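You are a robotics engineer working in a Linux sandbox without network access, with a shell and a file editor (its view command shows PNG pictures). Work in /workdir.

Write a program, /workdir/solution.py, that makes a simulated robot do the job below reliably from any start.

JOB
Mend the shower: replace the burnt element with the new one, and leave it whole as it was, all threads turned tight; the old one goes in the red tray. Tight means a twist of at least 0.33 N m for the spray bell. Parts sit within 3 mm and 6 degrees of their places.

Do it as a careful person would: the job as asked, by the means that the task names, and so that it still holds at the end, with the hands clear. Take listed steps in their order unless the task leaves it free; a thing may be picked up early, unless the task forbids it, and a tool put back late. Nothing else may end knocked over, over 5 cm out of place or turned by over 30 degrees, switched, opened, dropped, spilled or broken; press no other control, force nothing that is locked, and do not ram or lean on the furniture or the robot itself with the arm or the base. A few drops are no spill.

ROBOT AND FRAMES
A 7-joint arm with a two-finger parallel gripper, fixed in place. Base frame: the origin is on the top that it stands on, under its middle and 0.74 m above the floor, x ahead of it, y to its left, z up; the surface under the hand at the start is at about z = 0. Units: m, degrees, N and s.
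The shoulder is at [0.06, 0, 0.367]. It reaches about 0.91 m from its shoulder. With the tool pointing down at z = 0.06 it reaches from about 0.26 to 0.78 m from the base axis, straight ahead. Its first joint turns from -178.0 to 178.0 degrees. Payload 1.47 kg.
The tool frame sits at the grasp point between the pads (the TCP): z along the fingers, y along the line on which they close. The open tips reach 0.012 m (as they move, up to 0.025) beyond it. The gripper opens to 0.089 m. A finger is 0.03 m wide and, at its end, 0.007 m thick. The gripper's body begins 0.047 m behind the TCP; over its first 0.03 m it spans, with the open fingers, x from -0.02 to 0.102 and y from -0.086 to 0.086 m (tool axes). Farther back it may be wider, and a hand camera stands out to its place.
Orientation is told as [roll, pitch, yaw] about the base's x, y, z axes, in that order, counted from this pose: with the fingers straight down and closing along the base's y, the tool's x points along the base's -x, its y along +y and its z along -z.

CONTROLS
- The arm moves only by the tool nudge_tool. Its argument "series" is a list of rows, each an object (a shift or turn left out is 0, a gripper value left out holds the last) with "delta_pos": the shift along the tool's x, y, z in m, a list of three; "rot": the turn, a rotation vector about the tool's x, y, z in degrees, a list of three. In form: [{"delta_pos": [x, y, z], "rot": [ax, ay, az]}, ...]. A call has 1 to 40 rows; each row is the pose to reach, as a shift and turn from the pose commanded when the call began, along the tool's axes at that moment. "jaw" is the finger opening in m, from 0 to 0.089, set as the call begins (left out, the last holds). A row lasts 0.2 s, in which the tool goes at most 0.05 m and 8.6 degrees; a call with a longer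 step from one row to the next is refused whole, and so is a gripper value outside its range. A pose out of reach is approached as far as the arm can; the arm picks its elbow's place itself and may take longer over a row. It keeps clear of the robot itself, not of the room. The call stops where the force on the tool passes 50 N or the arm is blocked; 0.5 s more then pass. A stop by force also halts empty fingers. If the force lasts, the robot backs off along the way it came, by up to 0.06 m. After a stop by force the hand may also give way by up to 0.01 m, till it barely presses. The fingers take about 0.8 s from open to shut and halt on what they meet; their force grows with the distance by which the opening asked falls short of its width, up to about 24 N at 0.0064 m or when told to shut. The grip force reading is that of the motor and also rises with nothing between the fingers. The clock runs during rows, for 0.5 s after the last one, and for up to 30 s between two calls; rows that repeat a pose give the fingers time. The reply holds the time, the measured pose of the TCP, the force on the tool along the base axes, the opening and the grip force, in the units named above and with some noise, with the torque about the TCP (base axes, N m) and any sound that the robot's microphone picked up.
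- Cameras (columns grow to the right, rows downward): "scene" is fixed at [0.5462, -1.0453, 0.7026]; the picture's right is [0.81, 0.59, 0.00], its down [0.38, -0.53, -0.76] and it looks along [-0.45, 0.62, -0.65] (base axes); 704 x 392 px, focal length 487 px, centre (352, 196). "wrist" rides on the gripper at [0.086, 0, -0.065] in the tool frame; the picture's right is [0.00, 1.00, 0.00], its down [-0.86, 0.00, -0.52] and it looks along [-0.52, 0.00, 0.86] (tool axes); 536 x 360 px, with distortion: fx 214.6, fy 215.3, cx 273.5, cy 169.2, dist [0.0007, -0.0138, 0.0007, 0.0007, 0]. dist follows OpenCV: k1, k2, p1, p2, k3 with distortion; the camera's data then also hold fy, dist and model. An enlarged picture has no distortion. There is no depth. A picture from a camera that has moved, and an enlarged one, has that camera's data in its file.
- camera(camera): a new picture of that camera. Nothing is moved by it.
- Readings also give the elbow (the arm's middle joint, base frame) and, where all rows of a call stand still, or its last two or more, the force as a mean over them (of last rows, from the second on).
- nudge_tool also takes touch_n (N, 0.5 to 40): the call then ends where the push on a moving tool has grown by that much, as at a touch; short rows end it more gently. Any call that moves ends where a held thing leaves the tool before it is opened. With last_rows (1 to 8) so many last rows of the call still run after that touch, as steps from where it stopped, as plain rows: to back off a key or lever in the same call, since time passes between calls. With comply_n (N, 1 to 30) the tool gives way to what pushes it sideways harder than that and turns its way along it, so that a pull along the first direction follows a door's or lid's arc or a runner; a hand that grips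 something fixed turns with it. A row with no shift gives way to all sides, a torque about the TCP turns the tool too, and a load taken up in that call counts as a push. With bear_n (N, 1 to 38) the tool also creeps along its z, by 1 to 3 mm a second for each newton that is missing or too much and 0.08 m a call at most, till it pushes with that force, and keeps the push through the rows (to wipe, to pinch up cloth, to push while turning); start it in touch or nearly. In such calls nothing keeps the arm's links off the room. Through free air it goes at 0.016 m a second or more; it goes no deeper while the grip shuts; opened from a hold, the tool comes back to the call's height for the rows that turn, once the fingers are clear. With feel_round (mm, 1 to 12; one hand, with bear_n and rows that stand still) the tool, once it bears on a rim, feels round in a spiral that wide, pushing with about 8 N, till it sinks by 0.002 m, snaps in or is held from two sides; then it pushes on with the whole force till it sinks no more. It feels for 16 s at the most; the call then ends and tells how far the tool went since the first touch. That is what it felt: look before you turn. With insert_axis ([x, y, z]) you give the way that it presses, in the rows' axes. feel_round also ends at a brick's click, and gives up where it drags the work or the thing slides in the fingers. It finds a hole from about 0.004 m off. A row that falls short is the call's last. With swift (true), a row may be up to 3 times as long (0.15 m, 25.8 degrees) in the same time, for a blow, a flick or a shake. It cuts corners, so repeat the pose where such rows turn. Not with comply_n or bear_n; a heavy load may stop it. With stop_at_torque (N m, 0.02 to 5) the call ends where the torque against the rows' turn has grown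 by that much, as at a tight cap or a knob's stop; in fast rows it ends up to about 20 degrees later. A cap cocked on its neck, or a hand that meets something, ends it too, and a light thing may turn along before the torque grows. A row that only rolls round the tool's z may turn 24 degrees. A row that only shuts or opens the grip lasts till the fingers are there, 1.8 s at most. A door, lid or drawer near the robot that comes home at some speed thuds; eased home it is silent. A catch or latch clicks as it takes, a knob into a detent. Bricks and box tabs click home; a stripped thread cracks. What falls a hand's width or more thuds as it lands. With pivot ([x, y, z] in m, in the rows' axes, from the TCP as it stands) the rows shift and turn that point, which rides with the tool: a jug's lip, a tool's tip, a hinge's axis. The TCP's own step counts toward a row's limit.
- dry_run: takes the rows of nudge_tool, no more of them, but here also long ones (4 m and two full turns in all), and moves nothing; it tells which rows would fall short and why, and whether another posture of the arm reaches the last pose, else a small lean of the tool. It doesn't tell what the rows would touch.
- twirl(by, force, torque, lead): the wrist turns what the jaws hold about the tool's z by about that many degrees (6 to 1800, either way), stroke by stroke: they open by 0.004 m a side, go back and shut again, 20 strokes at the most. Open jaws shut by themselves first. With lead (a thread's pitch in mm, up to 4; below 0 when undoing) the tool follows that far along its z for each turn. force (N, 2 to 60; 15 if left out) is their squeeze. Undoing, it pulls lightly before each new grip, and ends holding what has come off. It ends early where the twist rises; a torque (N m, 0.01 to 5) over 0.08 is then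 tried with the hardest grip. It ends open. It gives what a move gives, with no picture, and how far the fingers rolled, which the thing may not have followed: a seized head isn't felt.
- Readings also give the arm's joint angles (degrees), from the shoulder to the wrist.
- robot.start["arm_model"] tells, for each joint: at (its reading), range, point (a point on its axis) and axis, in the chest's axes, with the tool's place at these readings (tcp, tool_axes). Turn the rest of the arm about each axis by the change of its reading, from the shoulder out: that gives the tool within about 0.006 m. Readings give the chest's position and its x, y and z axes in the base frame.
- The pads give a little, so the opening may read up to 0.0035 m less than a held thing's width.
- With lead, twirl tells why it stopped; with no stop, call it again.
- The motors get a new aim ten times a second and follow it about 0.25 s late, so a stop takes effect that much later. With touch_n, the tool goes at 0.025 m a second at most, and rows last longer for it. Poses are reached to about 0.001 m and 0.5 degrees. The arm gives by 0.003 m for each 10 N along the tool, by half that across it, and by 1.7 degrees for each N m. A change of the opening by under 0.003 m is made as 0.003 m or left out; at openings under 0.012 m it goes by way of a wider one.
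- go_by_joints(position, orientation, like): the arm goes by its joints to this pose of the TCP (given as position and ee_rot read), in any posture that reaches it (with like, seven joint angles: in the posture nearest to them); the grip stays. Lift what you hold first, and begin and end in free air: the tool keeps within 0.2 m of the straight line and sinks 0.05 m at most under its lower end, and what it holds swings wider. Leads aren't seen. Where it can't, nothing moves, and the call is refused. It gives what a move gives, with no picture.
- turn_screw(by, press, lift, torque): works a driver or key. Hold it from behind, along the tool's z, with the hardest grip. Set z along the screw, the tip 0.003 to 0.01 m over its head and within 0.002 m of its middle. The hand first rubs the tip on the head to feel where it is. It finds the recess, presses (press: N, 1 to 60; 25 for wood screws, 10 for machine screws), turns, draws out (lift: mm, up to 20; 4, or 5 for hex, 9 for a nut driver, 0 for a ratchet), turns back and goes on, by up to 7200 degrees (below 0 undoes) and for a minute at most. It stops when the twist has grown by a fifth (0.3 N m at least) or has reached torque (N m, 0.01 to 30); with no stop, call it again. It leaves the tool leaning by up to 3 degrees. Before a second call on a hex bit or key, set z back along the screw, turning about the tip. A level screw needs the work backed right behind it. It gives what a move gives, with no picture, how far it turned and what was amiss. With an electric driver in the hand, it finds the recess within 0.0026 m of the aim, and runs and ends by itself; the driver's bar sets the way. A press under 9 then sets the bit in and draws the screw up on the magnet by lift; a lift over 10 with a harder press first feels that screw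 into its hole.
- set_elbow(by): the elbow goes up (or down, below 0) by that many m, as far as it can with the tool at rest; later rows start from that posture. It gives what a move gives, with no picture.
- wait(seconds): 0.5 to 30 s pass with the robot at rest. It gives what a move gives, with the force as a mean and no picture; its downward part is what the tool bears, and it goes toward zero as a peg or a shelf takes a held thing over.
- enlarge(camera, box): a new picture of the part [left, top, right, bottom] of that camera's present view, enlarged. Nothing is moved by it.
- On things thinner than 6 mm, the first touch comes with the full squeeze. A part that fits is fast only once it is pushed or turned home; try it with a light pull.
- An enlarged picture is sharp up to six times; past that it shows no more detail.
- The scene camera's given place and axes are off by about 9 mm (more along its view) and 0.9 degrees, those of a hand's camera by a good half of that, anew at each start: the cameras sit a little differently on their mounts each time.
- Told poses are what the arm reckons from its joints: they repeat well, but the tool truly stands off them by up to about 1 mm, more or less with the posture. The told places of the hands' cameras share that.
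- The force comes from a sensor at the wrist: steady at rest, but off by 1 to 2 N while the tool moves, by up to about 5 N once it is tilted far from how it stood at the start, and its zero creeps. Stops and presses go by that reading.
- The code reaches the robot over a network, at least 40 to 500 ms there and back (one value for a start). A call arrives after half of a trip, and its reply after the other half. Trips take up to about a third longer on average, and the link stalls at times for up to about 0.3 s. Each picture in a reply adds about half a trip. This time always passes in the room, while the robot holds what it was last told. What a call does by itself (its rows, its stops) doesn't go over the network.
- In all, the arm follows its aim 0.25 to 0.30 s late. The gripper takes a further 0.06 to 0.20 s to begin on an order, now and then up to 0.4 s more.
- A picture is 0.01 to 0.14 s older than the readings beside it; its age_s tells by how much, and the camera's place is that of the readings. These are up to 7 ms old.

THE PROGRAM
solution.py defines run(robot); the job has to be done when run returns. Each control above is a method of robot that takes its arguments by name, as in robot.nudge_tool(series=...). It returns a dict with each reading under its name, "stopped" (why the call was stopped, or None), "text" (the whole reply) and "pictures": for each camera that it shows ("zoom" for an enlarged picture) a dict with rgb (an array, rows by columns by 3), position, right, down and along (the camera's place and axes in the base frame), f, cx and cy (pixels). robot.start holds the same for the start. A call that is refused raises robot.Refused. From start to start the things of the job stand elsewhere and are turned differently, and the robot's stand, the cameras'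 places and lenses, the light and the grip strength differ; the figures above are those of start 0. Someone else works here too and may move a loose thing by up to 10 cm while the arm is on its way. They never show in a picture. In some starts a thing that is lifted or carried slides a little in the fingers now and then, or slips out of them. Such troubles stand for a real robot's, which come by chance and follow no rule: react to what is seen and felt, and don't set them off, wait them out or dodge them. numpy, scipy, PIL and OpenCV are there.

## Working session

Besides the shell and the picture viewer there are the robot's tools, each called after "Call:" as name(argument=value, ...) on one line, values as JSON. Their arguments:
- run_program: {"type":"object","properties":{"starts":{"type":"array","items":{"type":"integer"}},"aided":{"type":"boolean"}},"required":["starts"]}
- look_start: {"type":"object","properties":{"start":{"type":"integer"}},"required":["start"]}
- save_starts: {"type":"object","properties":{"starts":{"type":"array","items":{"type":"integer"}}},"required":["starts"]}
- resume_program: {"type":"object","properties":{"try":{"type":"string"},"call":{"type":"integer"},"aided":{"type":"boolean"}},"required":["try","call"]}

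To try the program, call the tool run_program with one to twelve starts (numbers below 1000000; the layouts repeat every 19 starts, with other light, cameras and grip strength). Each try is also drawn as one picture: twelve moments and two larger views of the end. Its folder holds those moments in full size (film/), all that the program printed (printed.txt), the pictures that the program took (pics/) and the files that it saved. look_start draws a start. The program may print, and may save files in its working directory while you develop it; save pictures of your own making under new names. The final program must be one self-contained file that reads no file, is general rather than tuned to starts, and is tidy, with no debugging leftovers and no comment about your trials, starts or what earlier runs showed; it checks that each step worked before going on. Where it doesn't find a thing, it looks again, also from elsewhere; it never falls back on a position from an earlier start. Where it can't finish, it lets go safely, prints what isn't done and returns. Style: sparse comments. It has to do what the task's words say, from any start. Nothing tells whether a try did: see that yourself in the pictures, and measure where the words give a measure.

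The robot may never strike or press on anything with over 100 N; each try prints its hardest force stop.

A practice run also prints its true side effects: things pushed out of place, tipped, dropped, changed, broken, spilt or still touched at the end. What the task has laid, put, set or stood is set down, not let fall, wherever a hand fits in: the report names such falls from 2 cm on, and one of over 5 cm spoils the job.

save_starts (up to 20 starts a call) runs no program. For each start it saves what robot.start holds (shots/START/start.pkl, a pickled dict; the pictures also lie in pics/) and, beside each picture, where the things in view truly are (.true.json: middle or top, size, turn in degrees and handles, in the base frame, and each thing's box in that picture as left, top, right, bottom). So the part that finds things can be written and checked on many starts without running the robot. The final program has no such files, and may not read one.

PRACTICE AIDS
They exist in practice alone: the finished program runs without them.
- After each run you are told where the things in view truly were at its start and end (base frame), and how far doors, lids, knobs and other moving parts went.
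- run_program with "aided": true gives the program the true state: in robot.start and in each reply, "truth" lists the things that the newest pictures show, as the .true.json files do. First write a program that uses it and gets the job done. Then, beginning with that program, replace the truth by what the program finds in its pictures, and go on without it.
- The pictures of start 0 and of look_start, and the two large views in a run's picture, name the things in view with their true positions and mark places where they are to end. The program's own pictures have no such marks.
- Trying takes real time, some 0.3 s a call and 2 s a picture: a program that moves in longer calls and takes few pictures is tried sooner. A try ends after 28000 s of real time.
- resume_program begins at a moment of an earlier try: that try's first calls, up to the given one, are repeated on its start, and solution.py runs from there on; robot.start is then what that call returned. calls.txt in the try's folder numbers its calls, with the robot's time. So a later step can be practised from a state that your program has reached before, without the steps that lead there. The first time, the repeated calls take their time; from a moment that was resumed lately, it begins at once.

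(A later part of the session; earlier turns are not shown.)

```bash
cd /workdir && cat build.sh && wc -l src/*.py && cat src/a_geometry.py src/b_vision.py
```

```text
#!/bin/bash
cd /workdir; cat src/[a-e]_*.py > core.py
if [ "$1" = final ]; then cp core.py solution.py; else cat core.py src/z_dev.py $1 > solution.py; fi
python3 -c "import solution" && wc -l core.py
  251 src/a_geometry.py
  168 src/b_vision.py
  158 src/c_find.py
  223 src/d_arm.py
  693 src/e_job.py
   65 src/z_dev.py
 1558 total
"""Mend the shower: bell and cover off, burnt element into the tray, new element in, close up."""
import contextlib
import functools
import itertools
from dataclasses import dataclass

import cv2
import numpy as np
from scipy.optimize import least_squares
from scipy.spatial.transform import Rotation

UP = np.array([0.0, 0.0, 1.0])
SHOULDER = np.array([0.06, 0.0, 0.367])
UPPER_ARM, FOREARM, WRIST_REACH = 0.298, 0.351, 0.635
OPEN = 0.089
SLIDE = 0.012       # room left under a carried part, in case it slides in the fingers

TRAY_FLOOR, BLOCK_TOP, SEAT, BLADE_TOP, NECK_TOP = 0.004, 0.024, 0.062, 0.072, 0.078
LEAD = 0.003        # of the bell's thread, a turn
STROKE = 280.0      # degrees that the wrist turns the bell in one grip
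TWIST_WANTED, TWIST_ENOUGH = 0.46, 0.38


class Setback(Exception):
    """A step didn't work out; it can be tried again after a new look."""


class Unseen(Setback):
    """A picture doesn't show what is looked for."""


class Slipped(Setback):
    def __init__(self, part):
        super().__init__(f"the {part.kind.name} slipped out of the fingers")
        self.part = part


# ---------------------------------------------------------------- geometry

def wrap(angle, period=360.0):
    return (angle + period / 2) % period - period / 2


def turned(axis, angle):
    return Rotation.from_rotvec(np.multiply(axis, angle), degrees=True).as_matrix()


def direction(heading, tilt=90.0):
    h, t = np.radians([heading, tilt])
    return np.array([np.cos(h) * np.sin(t), np.sin(h) * np.sin(t), np.cos(t)])


def heading_of(vector):
    return np.degrees(np.arctan2(vector[1], vector[0]))


def outward(point):
    return heading_of(point[:2] - SHOULDER[:2])


def at_height(point, z):
    return np.array([point[0], point[1], z])


def apart(a, b):
    return np.hypot(a[0] - b[0], a[1] - b[1])


def tool_axes(heading, pitch=0.0, roll=0.0):
    """Fingers down with the camera towards heading; pitch swings the fingers that way."""
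    return turned(UP, heading) @ turned([1, 0, 0], 180 + roll) @ turned([0, 1, 0], pitch)


def lean_and_heading(axes):
    """Splits the tool's axes into a lean (a rotation vector) and the heading it has when upright."""
    pivot = np.cross(-UP, axes[:, 2])
    size = np.linalg.norm(pivot)
    lean = pivot / max(size, 1e-9) * np.degrees(np.arctan2(size, -axes[2, 2]))
    return lean, heading_of(turned(lean, -1) @ axes[:, 0])


def spin_of(position, axes):
    """How far the wrist is turned from the middle of its range."""
    return wrap(lean_and_heading(axes)[1] - outward(position))


def angle_between(a, b):
    return np.degrees(np.arccos(np.clip((np.trace(a.T @ b) - 1) / 2, -1, 1)))


class Box:
    SIGNS = np.array(list(itertools.product((-1, 1), repeat=3)))

    def __init__(self, origin, axes, spans, tone=None):
        spans = np.array(spans, float)
        self.centre = origin + axes @ spans.mean(1)
        self.axes, self.half, self.tone = axes, np.abs(spans[:, 1] - spans[:, 0]) / 2, tone

    def outline(self):
        if self.half.max() > 0.1:
            return self.skin(0.03)
        return self.centre + (self.SIGNS * self.half) @ self.axes.T

    def skin(self, spacing):
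        ticks = [np.linspace(-1, 1, int(np.ceil(2 * h / spacing)) + 1) for h in self.half]
        grid = np.stack(np.meshgrid(*ticks), -1).reshape(-1, 3)
        return self.centre + (grid[np.abs(grid).max(1) == 1] * self.half) @ self.axes.T

    def distance(self, points):
        excess = np.abs((points - self.centre) @ self.axes) - self.half
        return np.linalg.norm(np.maximum(excess, 0), axis=-1) + np.minimum(excess.max(-1), 0)


class Cone:
    CIRCLE = np.array([direction(h)[:2] for h in range(0, 360, 10)])

    def __init__(self, origin, axis, low, high, low_radius, high_radius, tone=None):
        self.origin, self.axis, self.tone = origin, axis, tone
        self.ends, self.radii = (low, high), (low_radius, high_radius)

    def outline(self):
        x, y, z = self.axis
        h = np.arctan2(y, x)
        ring = self.CIRCLE @ [[-np.sin(h), np.cos(h), 0],
                              [np.cos(h) * z, np.sin(h) * z, -np.hypot(x, y)]]
        return np.vstack([self.origin + self.axis * end + radius * ring
                          for end, radius in zip(self.ends, self.radii)])

    def distance(self, points):
        offset = points - self.origin
        along = offset @ self.axis
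        side = np.sqrt(np.maximum((offset ** 2).sum(-1) - along ** 2, 0))
        side -= np.interp(along, self.ends, self.radii)
        end = np.maximum(self.ends[0] - along, along - self.ends[1])
        return np.hypot(np.maximum(side, 0), np.maximum(end, 0)) + np.minimum(np.maximum(side, end), 0)


@dataclass(frozen=True)
class Kind:
    """A round part. Sections run from the foot up: (low, high, radius, radius, tone)."""
    name: str
    tone: str
    sections: tuple
    lying_tilt: float
    width: float        # where it is gripped from above
    grip_depth: float   # of the fingertips below its top
    waist: float        # height at which it is gripped to be turned over
    holds: tuple        # (height, width) of the grips across it as it lies, the best first

    @property
    def length(self):
        return self.sections[-1][1]

    @property
    def radius(self):
        return self.sections[0][2]


def element_kind(name, body, coil):
    sections = ((0, 0.0135, 0.016, 0.016, body), (0.0135, 0.0445, 0.012, 0.012, coil),
                (0.0445, 0.048, 0.012, 0.011, body))
    holds = ((0.033, 0.0245), (0.039, 0.0245), (0.006, 0.032), (0.046, 0.0245), (0, 0.032), (-0.006, 0.032))
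    return Kind(name, body, sections, 95.5, 0.0245, 0.024, 0.026, holds)


NEW = element_kind("new element", "white", "metal")
BURNT = element_kind("burnt element", "charred", "charred")
COVER = Kind("cover", "black", ((0, 0.054, 0.0225, 0.0225, "black"), (0.054, 0.056, 0.0225, 0.021, "black")),
             90.0, 0.0455, 0.025, 0.028,
             ((0.028, 0.0455), (0.012, 0.0455), (0.044, 0.0455), (0, 0.0455), (0.056, 0.0455)))
BELL = Kind("spray bell", "white",
            ((0, 0.018, 0.0505, 0.0505, "white"), (0.018, 0.066, 0.049, 0.027, "white"),
             (0.066, 0.084, 0.0263, 0.0263, "blue"), (0.084, 0.086, 0.025, 0.025, "white")),
            109.0, 0.0525, 0.016, 0.08, ((0.085, 0.0525), (0.089, 0.0525)))


class Part:
    """A round part at some place; its axis runs from the foot to the top."""

    def __init__(self, kind, centre, axis=UP):
        self.kind, self.centre, self.axis = kind, np.array(centre, float), axis
        self.foot = self.centre - axis * kind.length / 2
        self.top = self.centre + axis * kind.length / 2
        self.tilt = np.degrees(np.arccos(np.clip(axis[2], -1, 1)))
        self.pieces = [Cone(self.foot, axis, *section) for section in kind.sections]

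    @classmethod
    def resting(cls, kind, place, tilt=0.0, heading=0.0, floor=0.0):
        axis = direction(heading, tilt)
        lowest = min((end - kind.length / 2) * axis[2] - radius * np.hypot(*axis[:2])
                     for s in kind.sections for end, radius in zip(s[:2], s[2:4]))
        return cls(kind, at_height(place, floor - lowest), axis)

    def carried(self, start, end):
        """Where the part is once the hand that holds it has gone from one pose to another."""
        turn = end[1] @ start[1].T
        return Part(self.kind, end[0] + turn @ (self.centre - start[0]), turn @ self.axis)

    def flipped(self):
        return Part(self.kind, self.centre, -self.axis)

    def seen_from(self, view):
        return self.pieces if (view.position - self.centre) @ self.axis > 0 else self.pieces[::-1]


class Tray:
    def __init__(self, x, y, heading):
        self.centre, self.axes = np.array([x, y, 0.0]), turned(UP, heading)
        self.pieces = [Box(self.centre, self.axes, [(-0.059, 0.059), (-0.049, 0.049), (0, 0.022)], "red")]


def block_pieces(centre, heading):
    """The block under the shower, with its lugs, the wires and the pipe."""
    axes = turned(UP, heading)
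    return [Box(centre, axes, [(-0.093, 0.093), (-0.012, 0.012), (0, 0.005)]),
            Box(centre, axes, [(-0.07, 0.07), (-0.06, 0.06), (0, BLOCK_TOP)], "tan"),
            Box(centre, axes, [(0.012, 0.055), (0.04, 0.097), (0, 0.04)]),
            Cone(centre + 0.045 * UP, axes[:, 1], 0.04, 0.094, 0.011, 0.011, "white")]


def body_pieces(centre):
    return [Cone(centre, UP, BLOCK_TOP, SEAT, 0.051, 0.051), Cone(centre, UP, SEAT, NECK_TOP, 0.042, 0.042)]


def leaflet_pieces(x, y, heading):
    """The leaflet's leaning face and the foot behind it; heading runs along its lower edge."""
    axes = turned(UP, heading)
    edge = np.array([x, y, 0.0])
    return [Box(edge, axes, [(-0.21, 0.21), (0.02, 0.19), (0, 0.02)]),
            Box(edge, axes @ turned([1, 0, 0], 61), [(-0.21, 0.21), (0, 0.304), (-0.003, 0)], "paper")]


STAND = [Cone(np.zeros(3), UP, 0, 0.11, 0.22, 0.22), Cone(np.zeros(3), UP, 0.11, 0.45, 0.14, 0.14)]


def tip_reach(opening):
    """How far the fingertips stand beyond the TCP."""
    return np.sqrt(0.055 ** 2 - (opening / 2 - 0.009) ** 2) - 0.0299


def finger_pieces(position, axes, opening):
    tip, inner = tip_reach(opening), opening / 2
    steps = ((0, 0.02, 0.007), (0.02, 0.045, 0.015), (0.045, 0.08, 0.042))
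    return [Box(position, axes, [(-0.015, 0.015), (side * inner, side * (inner + thick)), (tip - back, tip - front)])
            for side in (-1, 1) for front, back, thick in steps]


def palm_piece(position, axes):
    return Box(position, axes, [(-0.0375, 0.0375), (-0.052, 0.052), (-0.15, -0.055)])


# ---------------------------------------------------------------- pictures

def ramp(value, low, high):
    return np.clip((value - low) / (high - low) * 2 - 1, -1, 1)


class View:
    """A picture with its camera's place. Colours are judged against the table's."""

    def __init__(self, picture, position, axes, hand=()):
        self.rgb = picture["rgb"]
        self.focal = np.array([picture["f"], picture.get("fy", picture["f"])])
        self.middle = np.array([picture["cx"], picture["cy"]]) - 0.5
        self.size = np.array(self.rgb.shape[1::-1])
        self.told = np.array(position, float), np.array(axes, float)
        self.position, self.axes = self.told
        self.hand = list(hand)
        self.tones = {}

    def corrected(self, fix):
        self.position = self.told[0] + fix[:3] @ self.told[1]
        self.axes = Rotation.from_rotvec(fix[3:]).as_matrix() @ self.told[1]
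        return self

    def depth(self, points):
        return (points - self.position) @ self.axes[2]

    def project(self, points):
        local = (points - self.position) @ self.axes.T
        return self.middle + self.focal * local[..., :2] / np.maximum(local[..., 2:], 1e-3)

    def on_level(self, pixels, z):
        flat = (np.asarray(pixels, float) - self.middle) / self.focal
        rays = flat @ self.axes[:2] + self.axes[2]
        return self.position + rays * (z - self.position[2]) / np.minimum(rays[..., 2:], -1e-3)

    def scale(self, point):
        return self.focal[0] / max(self.depth(point), 0.02)

    def within_reach(self):
        """The pixels that look at the level of the table where the arm works."""
        places = self.on_level(np.dstack(np.meshgrid(*map(np.arange, self.size))), 0)
        reach = np.linalg.norm((places - SHOULDER)[..., :2], axis=-1)
        return (reach > 0.3) & (reach < 0.8)

    def log_colours(self):
        red, green, blue = cv2.split(np.log(cv2.GaussianBlur(self.rgb.astype(np.float32), (0, 0), 0.8) + 6))
        return np.dstack([red - green, blue - green, green])

    def table_colour(self, within):
        """The commonest warm colour among the pixels chosen."""
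        colours = self.log_colours()[within]
        colours = colours[colours[:, 0] - colours[:, 1] > 0.25]
        counts, reds, blues = np.histogram2d(*colours[:, :2].T, 60, [(-0.2, 1.0), (-1.0, 0.2)])
        i, j = np.unravel_index(cv2.GaussianBlur(counts, (0, 0), 1.5).argmax(), counts.shape)
        return np.median(colours[np.hypot(*(colours[:, :2] - [reds[i], blues[j]]).T) < 0.08], 0)

    def judge(self, table):
        """Maps from -1 to 1 of how far each pixel looks like each tone."""
        red, blue, light = cv2.split(self.log_colours() - np.float32(table))
        grey, hue = (blue - red) / 0.63, red + 0.9 * blue
        plain = (np.abs(grey) < 0.25) & (np.abs(hue) < 0.06)
        if plain.mean() > 0.15:
            light = light - np.clip(np.median(light[plain]), -0.5, 0.5)
            grey = grey - np.median(grey[plain])
        pale = np.minimum(ramp(grey, 0.15, 0.5), ramp(-np.abs(hue), -0.3, -0.15))
        bright = np.minimum(ramp(grey + 0.6 * light, 0.45, 0.95), pale)
        black = ramp(grey - light, 0.9, 1.5)
        paper = np.minimum(ramp(np.minimum(grey, 1) + light, 1.1, 1.4), ramp(-np.abs(hue), -0.16, -0.06))
        self.tones = {
            "white": np.minimum(0.65 * pale + 0.35 * bright, ramp(light, -1.3, -0.7)),
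            "paper": np.maximum(cv2.morphologyEx(paper, cv2.MORPH_CLOSE, np.ones((5, 5))), -0.3),
            "metal": 0.1 + 0.3 * pale,
            "black": black,
            "charred": np.maximum(black, np.minimum(pale, ramp(-light, -0.4, 0.0))),
            "blue": ramp(grey, 1.0, 1.4),
            "red": ramp(hue, 0.15, 0.35),
            "tan": np.minimum(ramp(0.1 * light - hue, 0.03, 0.11), ramp(-grey, -0.7, -0.4)),
            "brass": ramp(-grey, -0.5, 0.0),
            "table": np.minimum(ramp(-np.abs(grey + 0.1), -0.7, -0.5), ramp(-np.abs(hue), -0.16, -0.1))}
        return self

    def hull(self, piece):
        points = piece.outline()
        points = points[self.depth(points) > 0.015]
        return cv2.convexHull(self.project(points).astype(np.float32))[:, 0] if len(points) else None

    def covered(self, pieces, margin=0.0):
        mask = np.zeros(self.rgb.shape[:2], np.uint8)
        for piece in pieces:
            hull = self.hull(piece)
            if hull is not None:
                corners = np.round(hull).astype(np.int32)
                cv2.fillConvexPoly(mask, corners, 1)
                rim = int(2 * margin * self.scale(piece.outline().mean(0)))
                cv2.polylines(mask, [corners], True, 1, int(np.clip(rim, 1, 40)))
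        return mask > 0


class Evidence:
    """What a view says about an outline, leaving out the pixels that known things explain."""

    def __init__(self, view, known=(), margin=0.003):
        self.view = view
        self.open = ~(view.covered(known, margin) | view.covered(view.hand, 0.002))
        self.tones = {name: tone * self.open for name, tone in view.tones.items()}

    def draw(self, pieces, border=0):
        """The pieces' numbers, painted in their order, and the part of the picture that they fill."""
        hulls = [self.view.hull(piece) for piece in pieces]
        seen = [hull for hull in hulls if hull is not None] or [np.zeros((1, 2))]
        low = np.clip(np.vstack(seen).min(0) - border, 0, self.view.size - 1).astype(int)
        high = np.clip(np.vstack(seen).max(0) + border + 2, low + 1, self.view.size).astype(int)
        labels = np.zeros((high - low)[::-1], np.uint8)
        for number, hull in enumerate(hulls, 1):
            if hull is not None:
                cv2.fillConvexPoly(labels, np.round((hull - low) * 16).astype(np.int32), number, shift=4)
        return labels, np.s_[low[1]:high[1], low[0]:high[0]]

    def score(self, pieces):
        labels, window = self.draw(pieces)
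        return sum(float(self.tones[piece.tone][window][labels == number].sum())
                   for number, piece in enumerate(pieces, 1) if piece.tone)

    def match(self, pieces, tone):
        """Near 1 where the tone fills the outline and ends there."""
        border = max(2, int(0.004 * self.view.scale(pieces[0].outline().mean(0))))
        labels, window = self.draw(pieces, border)
        inside = np.isin(labels, [n for n, piece in enumerate(pieces, 1) if piece.tone == tone])
        around = (cv2.distanceTransform(np.uint8(labels == 0), cv2.DIST_L2, 3) <= border) & (labels == 0)
        if inside.sum() < 20 or not around.any():
            return 0.0
        whole = cv2.contourArea(cv2.convexHull(np.vstack([self.view.hull(piece) for piece in pieces])))
        values = self.tones[tone][window]
        return float(values[inside].mean() - values[around].mean()) / 2 * min(1, 1.3 * (labels > 0).sum() / whole)

    def blobs(self, tone, z, least, most):
        """Places at height z of the patches of a tone whose area lies between least and most."""
        _, _, stats, middles = cv2.connectedComponentsWithStats(np.uint8(self.tones[tone] > 0))
        places = self.view.on_level(middles[1:], z)
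        areas = stats[1:, 4] * (self.view.depth(places) / self.view.focal[0]) ** 2
        near = np.hypot(*(places - SHOULDER)[:, :2].T) < 1.0
        return list(places[near & (areas > least) & (areas < most) & (stats[1:, 4] > 8)])


def fit(shape, starts, steps, evidences, halvings=4, keep=1):
    """The values at which shape(values) covers most of its tones, by a pattern search."""
    def score(values):
        pieces = shape(values)
        return sum(evidence.score(pieces) for evidence in evidences)

    moves = [move for move in itertools.product((-1, 0, 1), repeat=len(steps)) if 0 < np.abs(move).sum() <= 2]
    moves = np.array(sorted(moves, key=lambda move: np.abs(move).sum())) * steps
    results = []
    for values in sorted(np.array(starts, float), key=score)[-keep:]:
        best = score(values)
        for level in range(halvings):
            for _ in range(8):
                before = best
                for move in moves / 2 ** level:
                    if (trial := score(values + move)) > best:
                        values, best = values + move, trial
                if best == before:
                    break
        results.append((best, values))
    return max(results, key=lambda result: result[0])[::-1]
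```

```bash
cd /workdir && cat src/c_find.py
```

```text
# ---------------------------------------------------------------- finding things

def fit_part(kind, evidence, place, floor=0.0, halvings=4):
    """The resting pose near a place that suits the picture best, and how well it matches."""
    view, results = evidence.view, []
    step = kind.radius / 4
    for tilt in (0.0, kind.lying_tilt, 180.0):
        def part(values):
            return Part.resting(kind, values, tilt, values[-1], floor)

        if tilt % 180:
            starts = [[*(place + direction(heading) * shift * kind.length)[:2], heading]
                      for heading in range(0, 360, 30) for shift in (-0.4, 0, 0.35)]
            steps, keep = [step, step, 12], 3
        else:
            starts = [(place + direction(heading) * shift * kind.radius)[:2]
                      for heading in range(0, 360, 90) for shift in (0, 1)]
            steps, keep = [step, step], 1
        values, score = fit(lambda v: part(v).seen_from(view), starts, steps, [evidence], halvings, keep)
        results.append((score - abs(score) * 0.03 * (tilt == 180), part(values)))
    best = max(results, key=lambda result: result[0])[1]
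    return best, evidence.match(best.seen_from(view), kind.tone)


def spot_parts(kind, evidence, near, within=0.6):
    """Likely poses of a part in a wide picture, with how well they match, the likeliest first."""
    area = 2 * kind.radius * kind.length
    places = evidence.blobs(kind.tone, kind.radius, 0.1 * area, 3 * area)
    places.sort(key=lambda place: apart(place, near))
    found = [fit_part(kind, evidence, place, halvings=3) for place in places[:5] if apart(place, near) < within]
    return sorted((f for f in found if f[1] > 0.3), key=lambda f: 0.5 * apart(f[0].centre, near) - f[1])


def fit_slide(part, evidence):
    """The held part, moved along its axis to where the picture shows it."""
    def slid(values):
        return Part(part.kind, part.centre - values[0] * part.axis, part.axis)

    starts = np.arange(0, part.kind.grip_depth, 0.002)[:, None]
    return slid(fit(lambda v: slid(v).seen_from(evidence.view), starts, [0.001], [evidence], 2)[0])


def spot_tray(evidence, hints=()):
    found = []
    for place in [*hints, *evidence.blobs("red", 0.011, 0.002, 0.03)]:
        starts = [[*place[:2], heading] for heading in range(0, 180, 30)]
        tray = Tray(*fit(lambda v: Tray(*v).pieces, starts, [0.008, 0.008, 10], [evidence], 3)[0])
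        found.append((tray, evidence.match(tray.pieces, "red")))
    return max(found, key=lambda f: f[1], default=(None, 0.0))


def spot_showers(evidence, hints=()):
    """Places where a white bell with a blue nozzle stands on the shower, the likeliest first."""
    def bell(values):
        return Part.resting(BELL, values, floor=SEAT).pieces

    found = []
    for place in [*hints, *evidence.blobs("blue", 0.137, 0.0001, 0.004), *evidence.blobs("white", 0.1, 0.004, 0.02)]:
        values, _ = fit(bell, [place[:2]], [0.012, 0.012], [evidence], 3)
        labels, window = evidence.draw(bell(values))
        if (labels == 3).any() and all(apart(values, other) > 0.03 for _, other in found):
            blue = evidence.tones["blue"][window][labels == 3].mean()
            found.append((evidence.match(bell(values), "white") + 0.2 * blue, at_height(values, 0)))
    return [place for match, place in sorted(found, key=lambda f: -f[0]) if match > 0.3]


def fit_block(centre, evidences):
    starts = [[heading] for heading in range(0, 360, 10)]
    return fit(lambda v: block_pieces(centre, v[0]), starts, [4], evidences)[0][0]


def fit_leaflet(centre, evidences):
    starts = [[*(centre + direction(h + 90) * gap + direction(h) * aside)[:2], h]
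              for h in range(0, 360, 20) for gap in (0.13, 0.25) for aside in (-0.15, 0, 0.15)]
    values, score = fit(lambda v: leaflet_pieces(*v)[1:], starts, [0.03, 0.03, 6], evidences, 4, 5)
    return leaflet_pieces(*values) if score > 2000 else []


def blade_heading(centre, evidence):
    """Heading of the brass contact in the empty seat."""
    def blade(values):
        axes = turned(UP, values[2])
        return [Box(at_height(values, 0), axes, [(-0.007, 0.007), (-0.0021, 0.0021), (SEAT, 0.070)], "brass"),
                Box(at_height(values, 0), axes, [(-0.007, 0.007), (-0.001, 0.001), (SEAT, BLADE_TOP)], "brass")]

    starts = [[*centre[:2], heading] for heading in range(0, 180, 15)]
    values, _ = fit(blade, starts, [0.0008, 0.0008, 6], [evidence])
    if evidence.match(blade(values), "brass") < 0.5:
        raise Unseen("the contact in the seat isn't seen")
    return values[2]


def tab_heading(element, evidence):
    """Heading of the line through the upright element's brass tabs."""
    def with_tabs(values):
        axes = turned(UP, values[0])
        tabs = [Box(element.foot, axes, [(side * 0.0112, side * 0.0145), (-0.0024, 0.0024), (0.0135, 0.0142)], "brass")
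                for side in (-1, 1)]
        return tabs + [Cone(element.foot, element.axis, 0.0165, NEW.length, 0.012, 0.0128)]

    facing = heading_of(evidence.view.position - element.foot)
    (heading,), _ = fit(with_tabs, [[facing + a] for a in range(-90, 90, 6)], [3], [evidence], 3)
    labels, window = evidence.draw(with_tabs([heading]))
    seen = evidence.tones["brass"][window][(labels == 1) | (labels == 2)]
    if len(seen) < 20 or seen.mean() < 0:
        raise Unseen("the element's tabs aren't seen")
    return heading


HOLE_PITCH = 0.0048
HOLES = np.array([k * HOLE_PITCH * np.exp(2j * np.pi * j / (6 * k)) for k in range(1, 5) for j in range(6 * k)])


def spray_holes(view, face):
    """Pixels of the bell's holes, their places in its pattern, and the pattern's turn in radians."""
    mm = view.scale(face) / 1000
    grey = cv2.GaussianBlur(view.rgb[..., 1].astype(np.float32), (0, 0), 0.7)
    kernel = cv2.getStructuringElement(cv2.MORPH_ELLIPSE, (int(3.2 * mm) | 1,) * 2)
    dark = grey < 0.8 * cv2.morphologyEx(grey, cv2.MORPH_CLOSE, kernel)
    _, _, stats, middles = cv2.connectedComponentsWithStats(np.uint8(dark))
    area = stats[:, 4] / mm ** 2
    pixels = middles[(area > 0.3) & (area < 3) & (stats[:, 2:4].max(1) < 2.6 * mm)]
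    spots = view.on_level(pixels, face[2]) @ [1, 1j, 0]
    among = ((np.abs(spots[:, None] - spots) < 0.0075).sum(1) >= 3) & (np.abs(spots - face @ [1, 1j, 0]) < 0.036)
    pixels, spots = pixels[among], spots[among]
    if len(spots) < 25:
        raise Unseen("the spray holes aren't seen")
    ticks = np.arange(-0.008, 0.0081, 0.0005)
    centres = np.median(spots.real) + 1j * np.median(spots.imag) + (ticks[:, None] + 1j * ticks).ravel()
    rings = np.abs(spots - centres[:, None]) / HOLE_PITCH
    centre = centres[np.exp(-((rings - np.clip(rings.round(), 1, 4)) / 0.15) ** 2).sum(1).argmax()]
    turns = np.radians(np.arange(0, 60, 1.5))
    misses = np.abs((spots - centre)[None, :, None] - np.exp(1j * turns)[:, None, None] * HOLES)
    best = np.exp(-(misses.min(2) / 0.001) ** 2).sum(1).argmax()
    matched = misses[best].min(1) < 0.0018
    if matched.sum() < 25:
        raise Unseen("the spray holes don't form their pattern")
    return pixels[matched], HOLES[misses[best].argmin(1)][matched], turns[best]


def calibrate(views, face, fix):
    """The camera's mounting error and the place of the bell's face, from views all round it."""
    found = [spray_holes(view.corrected(fix), face) for view in views]
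    first = found[0][2]
    patterns = [holes * np.exp(1j * np.pi / 3 * np.round((turn - first) * 3 / np.pi)) for _, holes, turn in found]

    def misses(x):
        errors = np.concatenate([
            view.corrected(x[:6]).on_level(pixels, face[2]) @ [1, 1j, 0] - x[6] - 1j * x[7] - pattern * np.exp(1j * x[8])
            for view, (pixels, _, _), pattern in zip(views, found, patterns)]) * 1000
        return np.r_[errors.real, errors.imag, x[:3] / 0.005, x[3:6] / 0.003]

    result = least_squares(misses, np.r_[fix, face[:2], first], x_scale=0.001)
    if np.sqrt(np.mean(result.fun ** 2)) > 0.6:
        raise Unseen("the views of the bell don't agree")
    return result.x[:6], at_height(result.x[6:8], face[2])
```

```bash
cd /workdir && cat src/d_arm.py
```

```text
# ---------------------------------------------------------------- the arm

EYE = np.array([0.086, 0.0, -0.065])
EYE_AXES = np.array([[0, 1, 0], [-1, 0, 0], [0, 0, 1.0]]) @ turned([0, 1, 0], 31.15)
ORIGIN = np.zeros(3), np.eye(3)
DOWN = np.diag([-1.0, 1.0, -1.0])


@functools.cache
def hand_points(opening):
    """Points on the hand in the tool frame, and the margin that each is to keep."""
    fingers = np.vstack([piece.skin(0.008) for piece in finger_pieces(*ORIGIN, opening)])
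    body = np.vstack([piece.skin(0.018) for piece in (
        palm_piece(*ORIGIN),
        Box(*ORIGIN, [(0.04, 0.103), (-0.025, 0.025), (-0.1, -0.05)]),
        Box(*ORIGIN, [(-0.04, 0.04), (-0.04, 0.04), (-0.27, -0.15)]))])
    return np.vstack([fingers, body]), np.r_[np.zeros(len(fingers)), np.full(len(body), 0.005)]


def wrist_place(position, axes, towards=SHOULDER):
    flange = position - 0.247 * axes[:, 2]
    inward = towards - flange
    inward -= axes[:, 2] * (inward @ axes[:, 2])
    return flange + 0.076 * inward / np.linalg.norm(inward)


def elbow_place(wrist):
    """The highest place that the elbow can take."""
    span = np.linalg.norm(wrist - SHOULDER)
    ahead = (wrist - SHOULDER) / span
    above = UP - ahead * ahead[2]
    along = min((span ** 2 + UPPER_ARM ** 2 - FOREARM ** 2) / (2 * span), UPPER_ARM)
    return SHOULDER + ahead * along + above / np.linalg.norm(above) * np.sqrt(UPPER_ARM ** 2 - along ** 2)


def in_reach(position, axes):
    span = np.linalg.norm(wrist_place(position, axes) - SHOULDER)
    return 0.22 < span < WRIST_REACH and apart(position, SHOULDER) > 0.24


def drawn_in(position, axes):
    """The pose itself, or the nearest one that doesn't overstretch the arm."""
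    stretch = wrist_place(position, axes) - SHOULDER
    return position - stretch * max(1 - (WRIST_REACH - 0.001) / np.linalg.norm(stretch), 0), axes


def forearm(position, axes):
    """Points from the wrist joint to the elbow."""
    wrist = wrist_place(position, axes, elbow_place(wrist_place(position, axes)))
    return np.linspace(wrist, elbow_place(wrist), 8)


def distance_to(pieces, points):
    return np.min([piece.distance(points) for piece in pieces], 0)


def clearance(pose, opening, obstacles, part=None):
    """The least gap between the obstacles and the arm with the part that it holds; -1 out of reach."""
    points, margins = hand_points(round(opening, 3))
    points = pose[0] + points @ pose[1].T
    if not in_reach(*pose) or points[:, 2].min() < 0.002:
        return -1.0
    cargo = [piece.outline()[::2] - SLIDE * UP for piece in part.pieces] if part else []
    gaps = distance_to(obstacles + STAND, np.vstack([points, *cargo]))
    gaps[:len(margins)] -= margins
    return float(min(gaps.min(), distance_to(obstacles, forearm(*pose)).min() - 0.065))


def path(start, end, step=0.035, turn=8.0, spin=None):
    """Poses along a line, as straight as the reach allows, on which the wrist stays within its range."""
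    (lean0, heading0), (lean1, _) = lean_and_heading(start[1]), lean_and_heading(end[1])
    spin0 = spin_of(*start) if spin is None else spin
    swing = wrap(outward(end[0]) - outward(start[0])) + spin_of(*end) - spin0
    way, tilt = end[0] - start[0], lean1 - lean0
    count = int(max(np.linalg.norm(way) / step, np.hypot(swing, np.linalg.norm(tilt)) / turn)) + 1
    return [drawn_in(start[0] + way * t, turned(lean0 + tilt * t, 1) @ tool_axes(heading0 + swing * t))
            for t in np.arange(1, count + 1) / count]


class Arm:
    """The robot's moves. The aim is the pose last commanded; the cargo is the held part in the tool frame."""

    def __init__(self, robot):
        self.robot = robot
        self.cargo = None
        self.fix = np.zeros(6)
        self.table = None
        self.lens = robot.start["pictures"]["wrist"]
        self.read(robot.start)
        self.aim = self.pose

    def read(self, reply):
        self.position = np.array(reply["position"], float)
        self.axes = Rotation.from_euler("xyz", reply["ee_rot"], degrees=True).as_matrix() @ DOWN
        self.force = np.array(reply.get("mean force", reply["wrist_force"]), float)
        self.twist = reply["torque"][2]
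        self.opening = reply["opening"]
        self.joints, self.elbow = reply["joint angles"], reply["elbow"]
        self.stopped = reply["stopped"]
        self.text = reply["text"]

    def call(self, control, **arguments):
        try:
            self.read(control(**arguments))
        except self.robot.Refused as refusal:
            raise Setback(f"a move was refused: {refusal}") from None

    @property
    def pose(self):
        return self.position, self.axes

    @property
    def heading(self):
        return lean_and_heading(self.aim[1])[1]

    @property
    def spin(self):
        return wrap(spin_of(*self.aim) + self.joints[6]) - self.joints[6]

    def held(self, pose=None):
        return self.cargo and self.cargo.carried(ORIGIN, pose or self.pose)

    def hold(self, part):
        self.cargo = part.carried(self.pose, ORIGIN)

    def nudge(self, steps, rest=1, **options):
        """Runs (shift, turn) rows; raises if the arm is stopped unasked or loses what it holds."""
        rows = [{"delta_pos": list(map(float, shift)), "rot": list(map(float, turn))} for shift, turn in steps]
        self.call(self.robot.nudge_tool, series=rows + rows[-1:] * rest, **options)
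        (start, axes), (shift, turn) = self.aim, steps[-1]
        way, short = axes @ shift, "out of reach" in self.text
        if "on the row's line" in self.text:
            self.aim = start + way * ((self.position - start) @ way) / (way @ way), axes
        elif self.stopped or short or "bear_n" in options:
            self.aim = self.pose
        else:
            self.aim = start + way, axes @ turned(turn, 1)
        if self.cargo and (self.opening < 0.012 or "left the tool" in self.text):
            part, self.cargo = self.held(), None
            raise Slipped(part)
        if short or self.stopped and not options:
            raise Setback(f"the arm didn't get where it was sent: {self.stopped or 'out of reach'}")

    def follow(self, poses):
        for first in range(0, len(poses), 30):
            start, axes = self.aim
            self.nudge([((position - start) @ axes, Rotation.from_matrix(axes.T @ turn).as_rotvec(degrees=True))
                        for position, turn in poses[first:first + 30]])

    def move(self, pose):
        self.follow(path(self.aim, pose, spin=self.spin))

    def rise_to(self, z):
        if self.aim[0][2] < z:
            self.move((at_height(self.aim[0], z), self.aim[1]))

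    def shift(self, vector, step=0.02, rest=1, **options):
        count = min(int(np.linalg.norm(vector) / step) + 1, 40 - rest)
        self.nudge([(vector @ self.aim[1] * i / count, np.zeros(3)) for i in range(1, count + 1)], rest, **options)

    def feel(self, vector, force=3.0):
        """Goes on by the vector till something is touched; tells whether it was."""
        self.shift(vector, 0.003, rest=0, touch_n=force)
        return bool(self.stopped)

    def roll(self, angle, per_row=20.0, lead=0.0, **options):
        """Turns clockwise as seen from above, sinking by the lead with each turn."""
        count = int(abs(angle) / per_row) + 1
        self.nudge([(UP * lead * a / 360, UP * a) for a in np.arange(1, count + 1) * angle / count], **options)

    def unwind(self):
        """Brings a wrist that has flipped over back to its usual posture, high above everything."""
        if self.joints[5] < -30:
            heading = outward(self.position)
            place = at_height(SHOULDER + 0.45 * direction(heading), 0.42)
            self.rise_to(0.36)
            self.call(self.robot.go_by_joints, position=place.tolist(), like=[heading, 0, 0, 110, 0, 70, 0],
                      orientation=Rotation.from_matrix(tool_axes(heading) @ DOWN).as_euler("xyz", degrees=True).tolist())
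            self.aim = self.pose

    def raise_elbow(self):
        """The elbow drifts sideways with the hand's turns; this keeps it over the things on the table."""
        sag = forearm(*self.aim)[-1, 2] - self.elbow[2]
        if sag > 0.015 and self.aim[1][2, 2] < -0.98:
            self.call(self.robot.set_elbow, by=float(sag))

    def jaw(self, opening):
        self.cargo = None
        if abs(opening - self.opening) > 0.002:
            self.shift(np.zeros(3), rest=0, jaw=float(np.clip(opening, 0, OPEN)))

    def grip(self, part, width):
        self.jaw(0)
        if abs(self.opening - width) > 0.004:
            self.jaw(max(width, self.opening) + 0.02)
            raise Setback(f"the fingers didn't close on the {part.kind.name}")
        across = self.axes[:, 1]
        self.hold(Part(part.kind, part.centre - across * ((part.centre - self.position) @ across), part.axis))

    def view(self, picture):
        axes = np.array([picture[name] for name in ("right", "down", "along")], float)
        hand = finger_pieces(*self.pose, self.opening) + [palm_piece(*self.pose)]
        return View(picture, self.position + EYE @ EYE_AXES.T @ axes, axes, hand).corrected(self.fix)

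    def look(self, point=None, size=None):
        """The wrist camera's whole view, or the part round a point that is size metres high."""
        whole = np.array(self.lens["rgb"].shape[1::-1])
        low, high = np.zeros(2), whole
        if point is not None:
            eye = View(self.lens, self.position + self.axes @ EYE, EYE_AXES @ self.axes.T).corrected(self.fix)
            half = np.minimum(size / 2 * eye.scale(point) * whole / whole[1], whole / 2)
            middle = np.clip(eye.project(point), half, whole - half)
            low, high = middle - half, middle + half
        reply = self.robot.enlarge(camera="wrist", box=[int(round(x)) for x in (*low, *high)])
        view = self.view(reply["pictures"]["zoom"])
        return view if self.table is None else view.judge(self.table)


def scene_view(picture):
    view = View(picture, picture["position"], [picture[name] for name in ("right", "down", "along")])
    return view.judge(view.table_colour(view.within_reach()))
```

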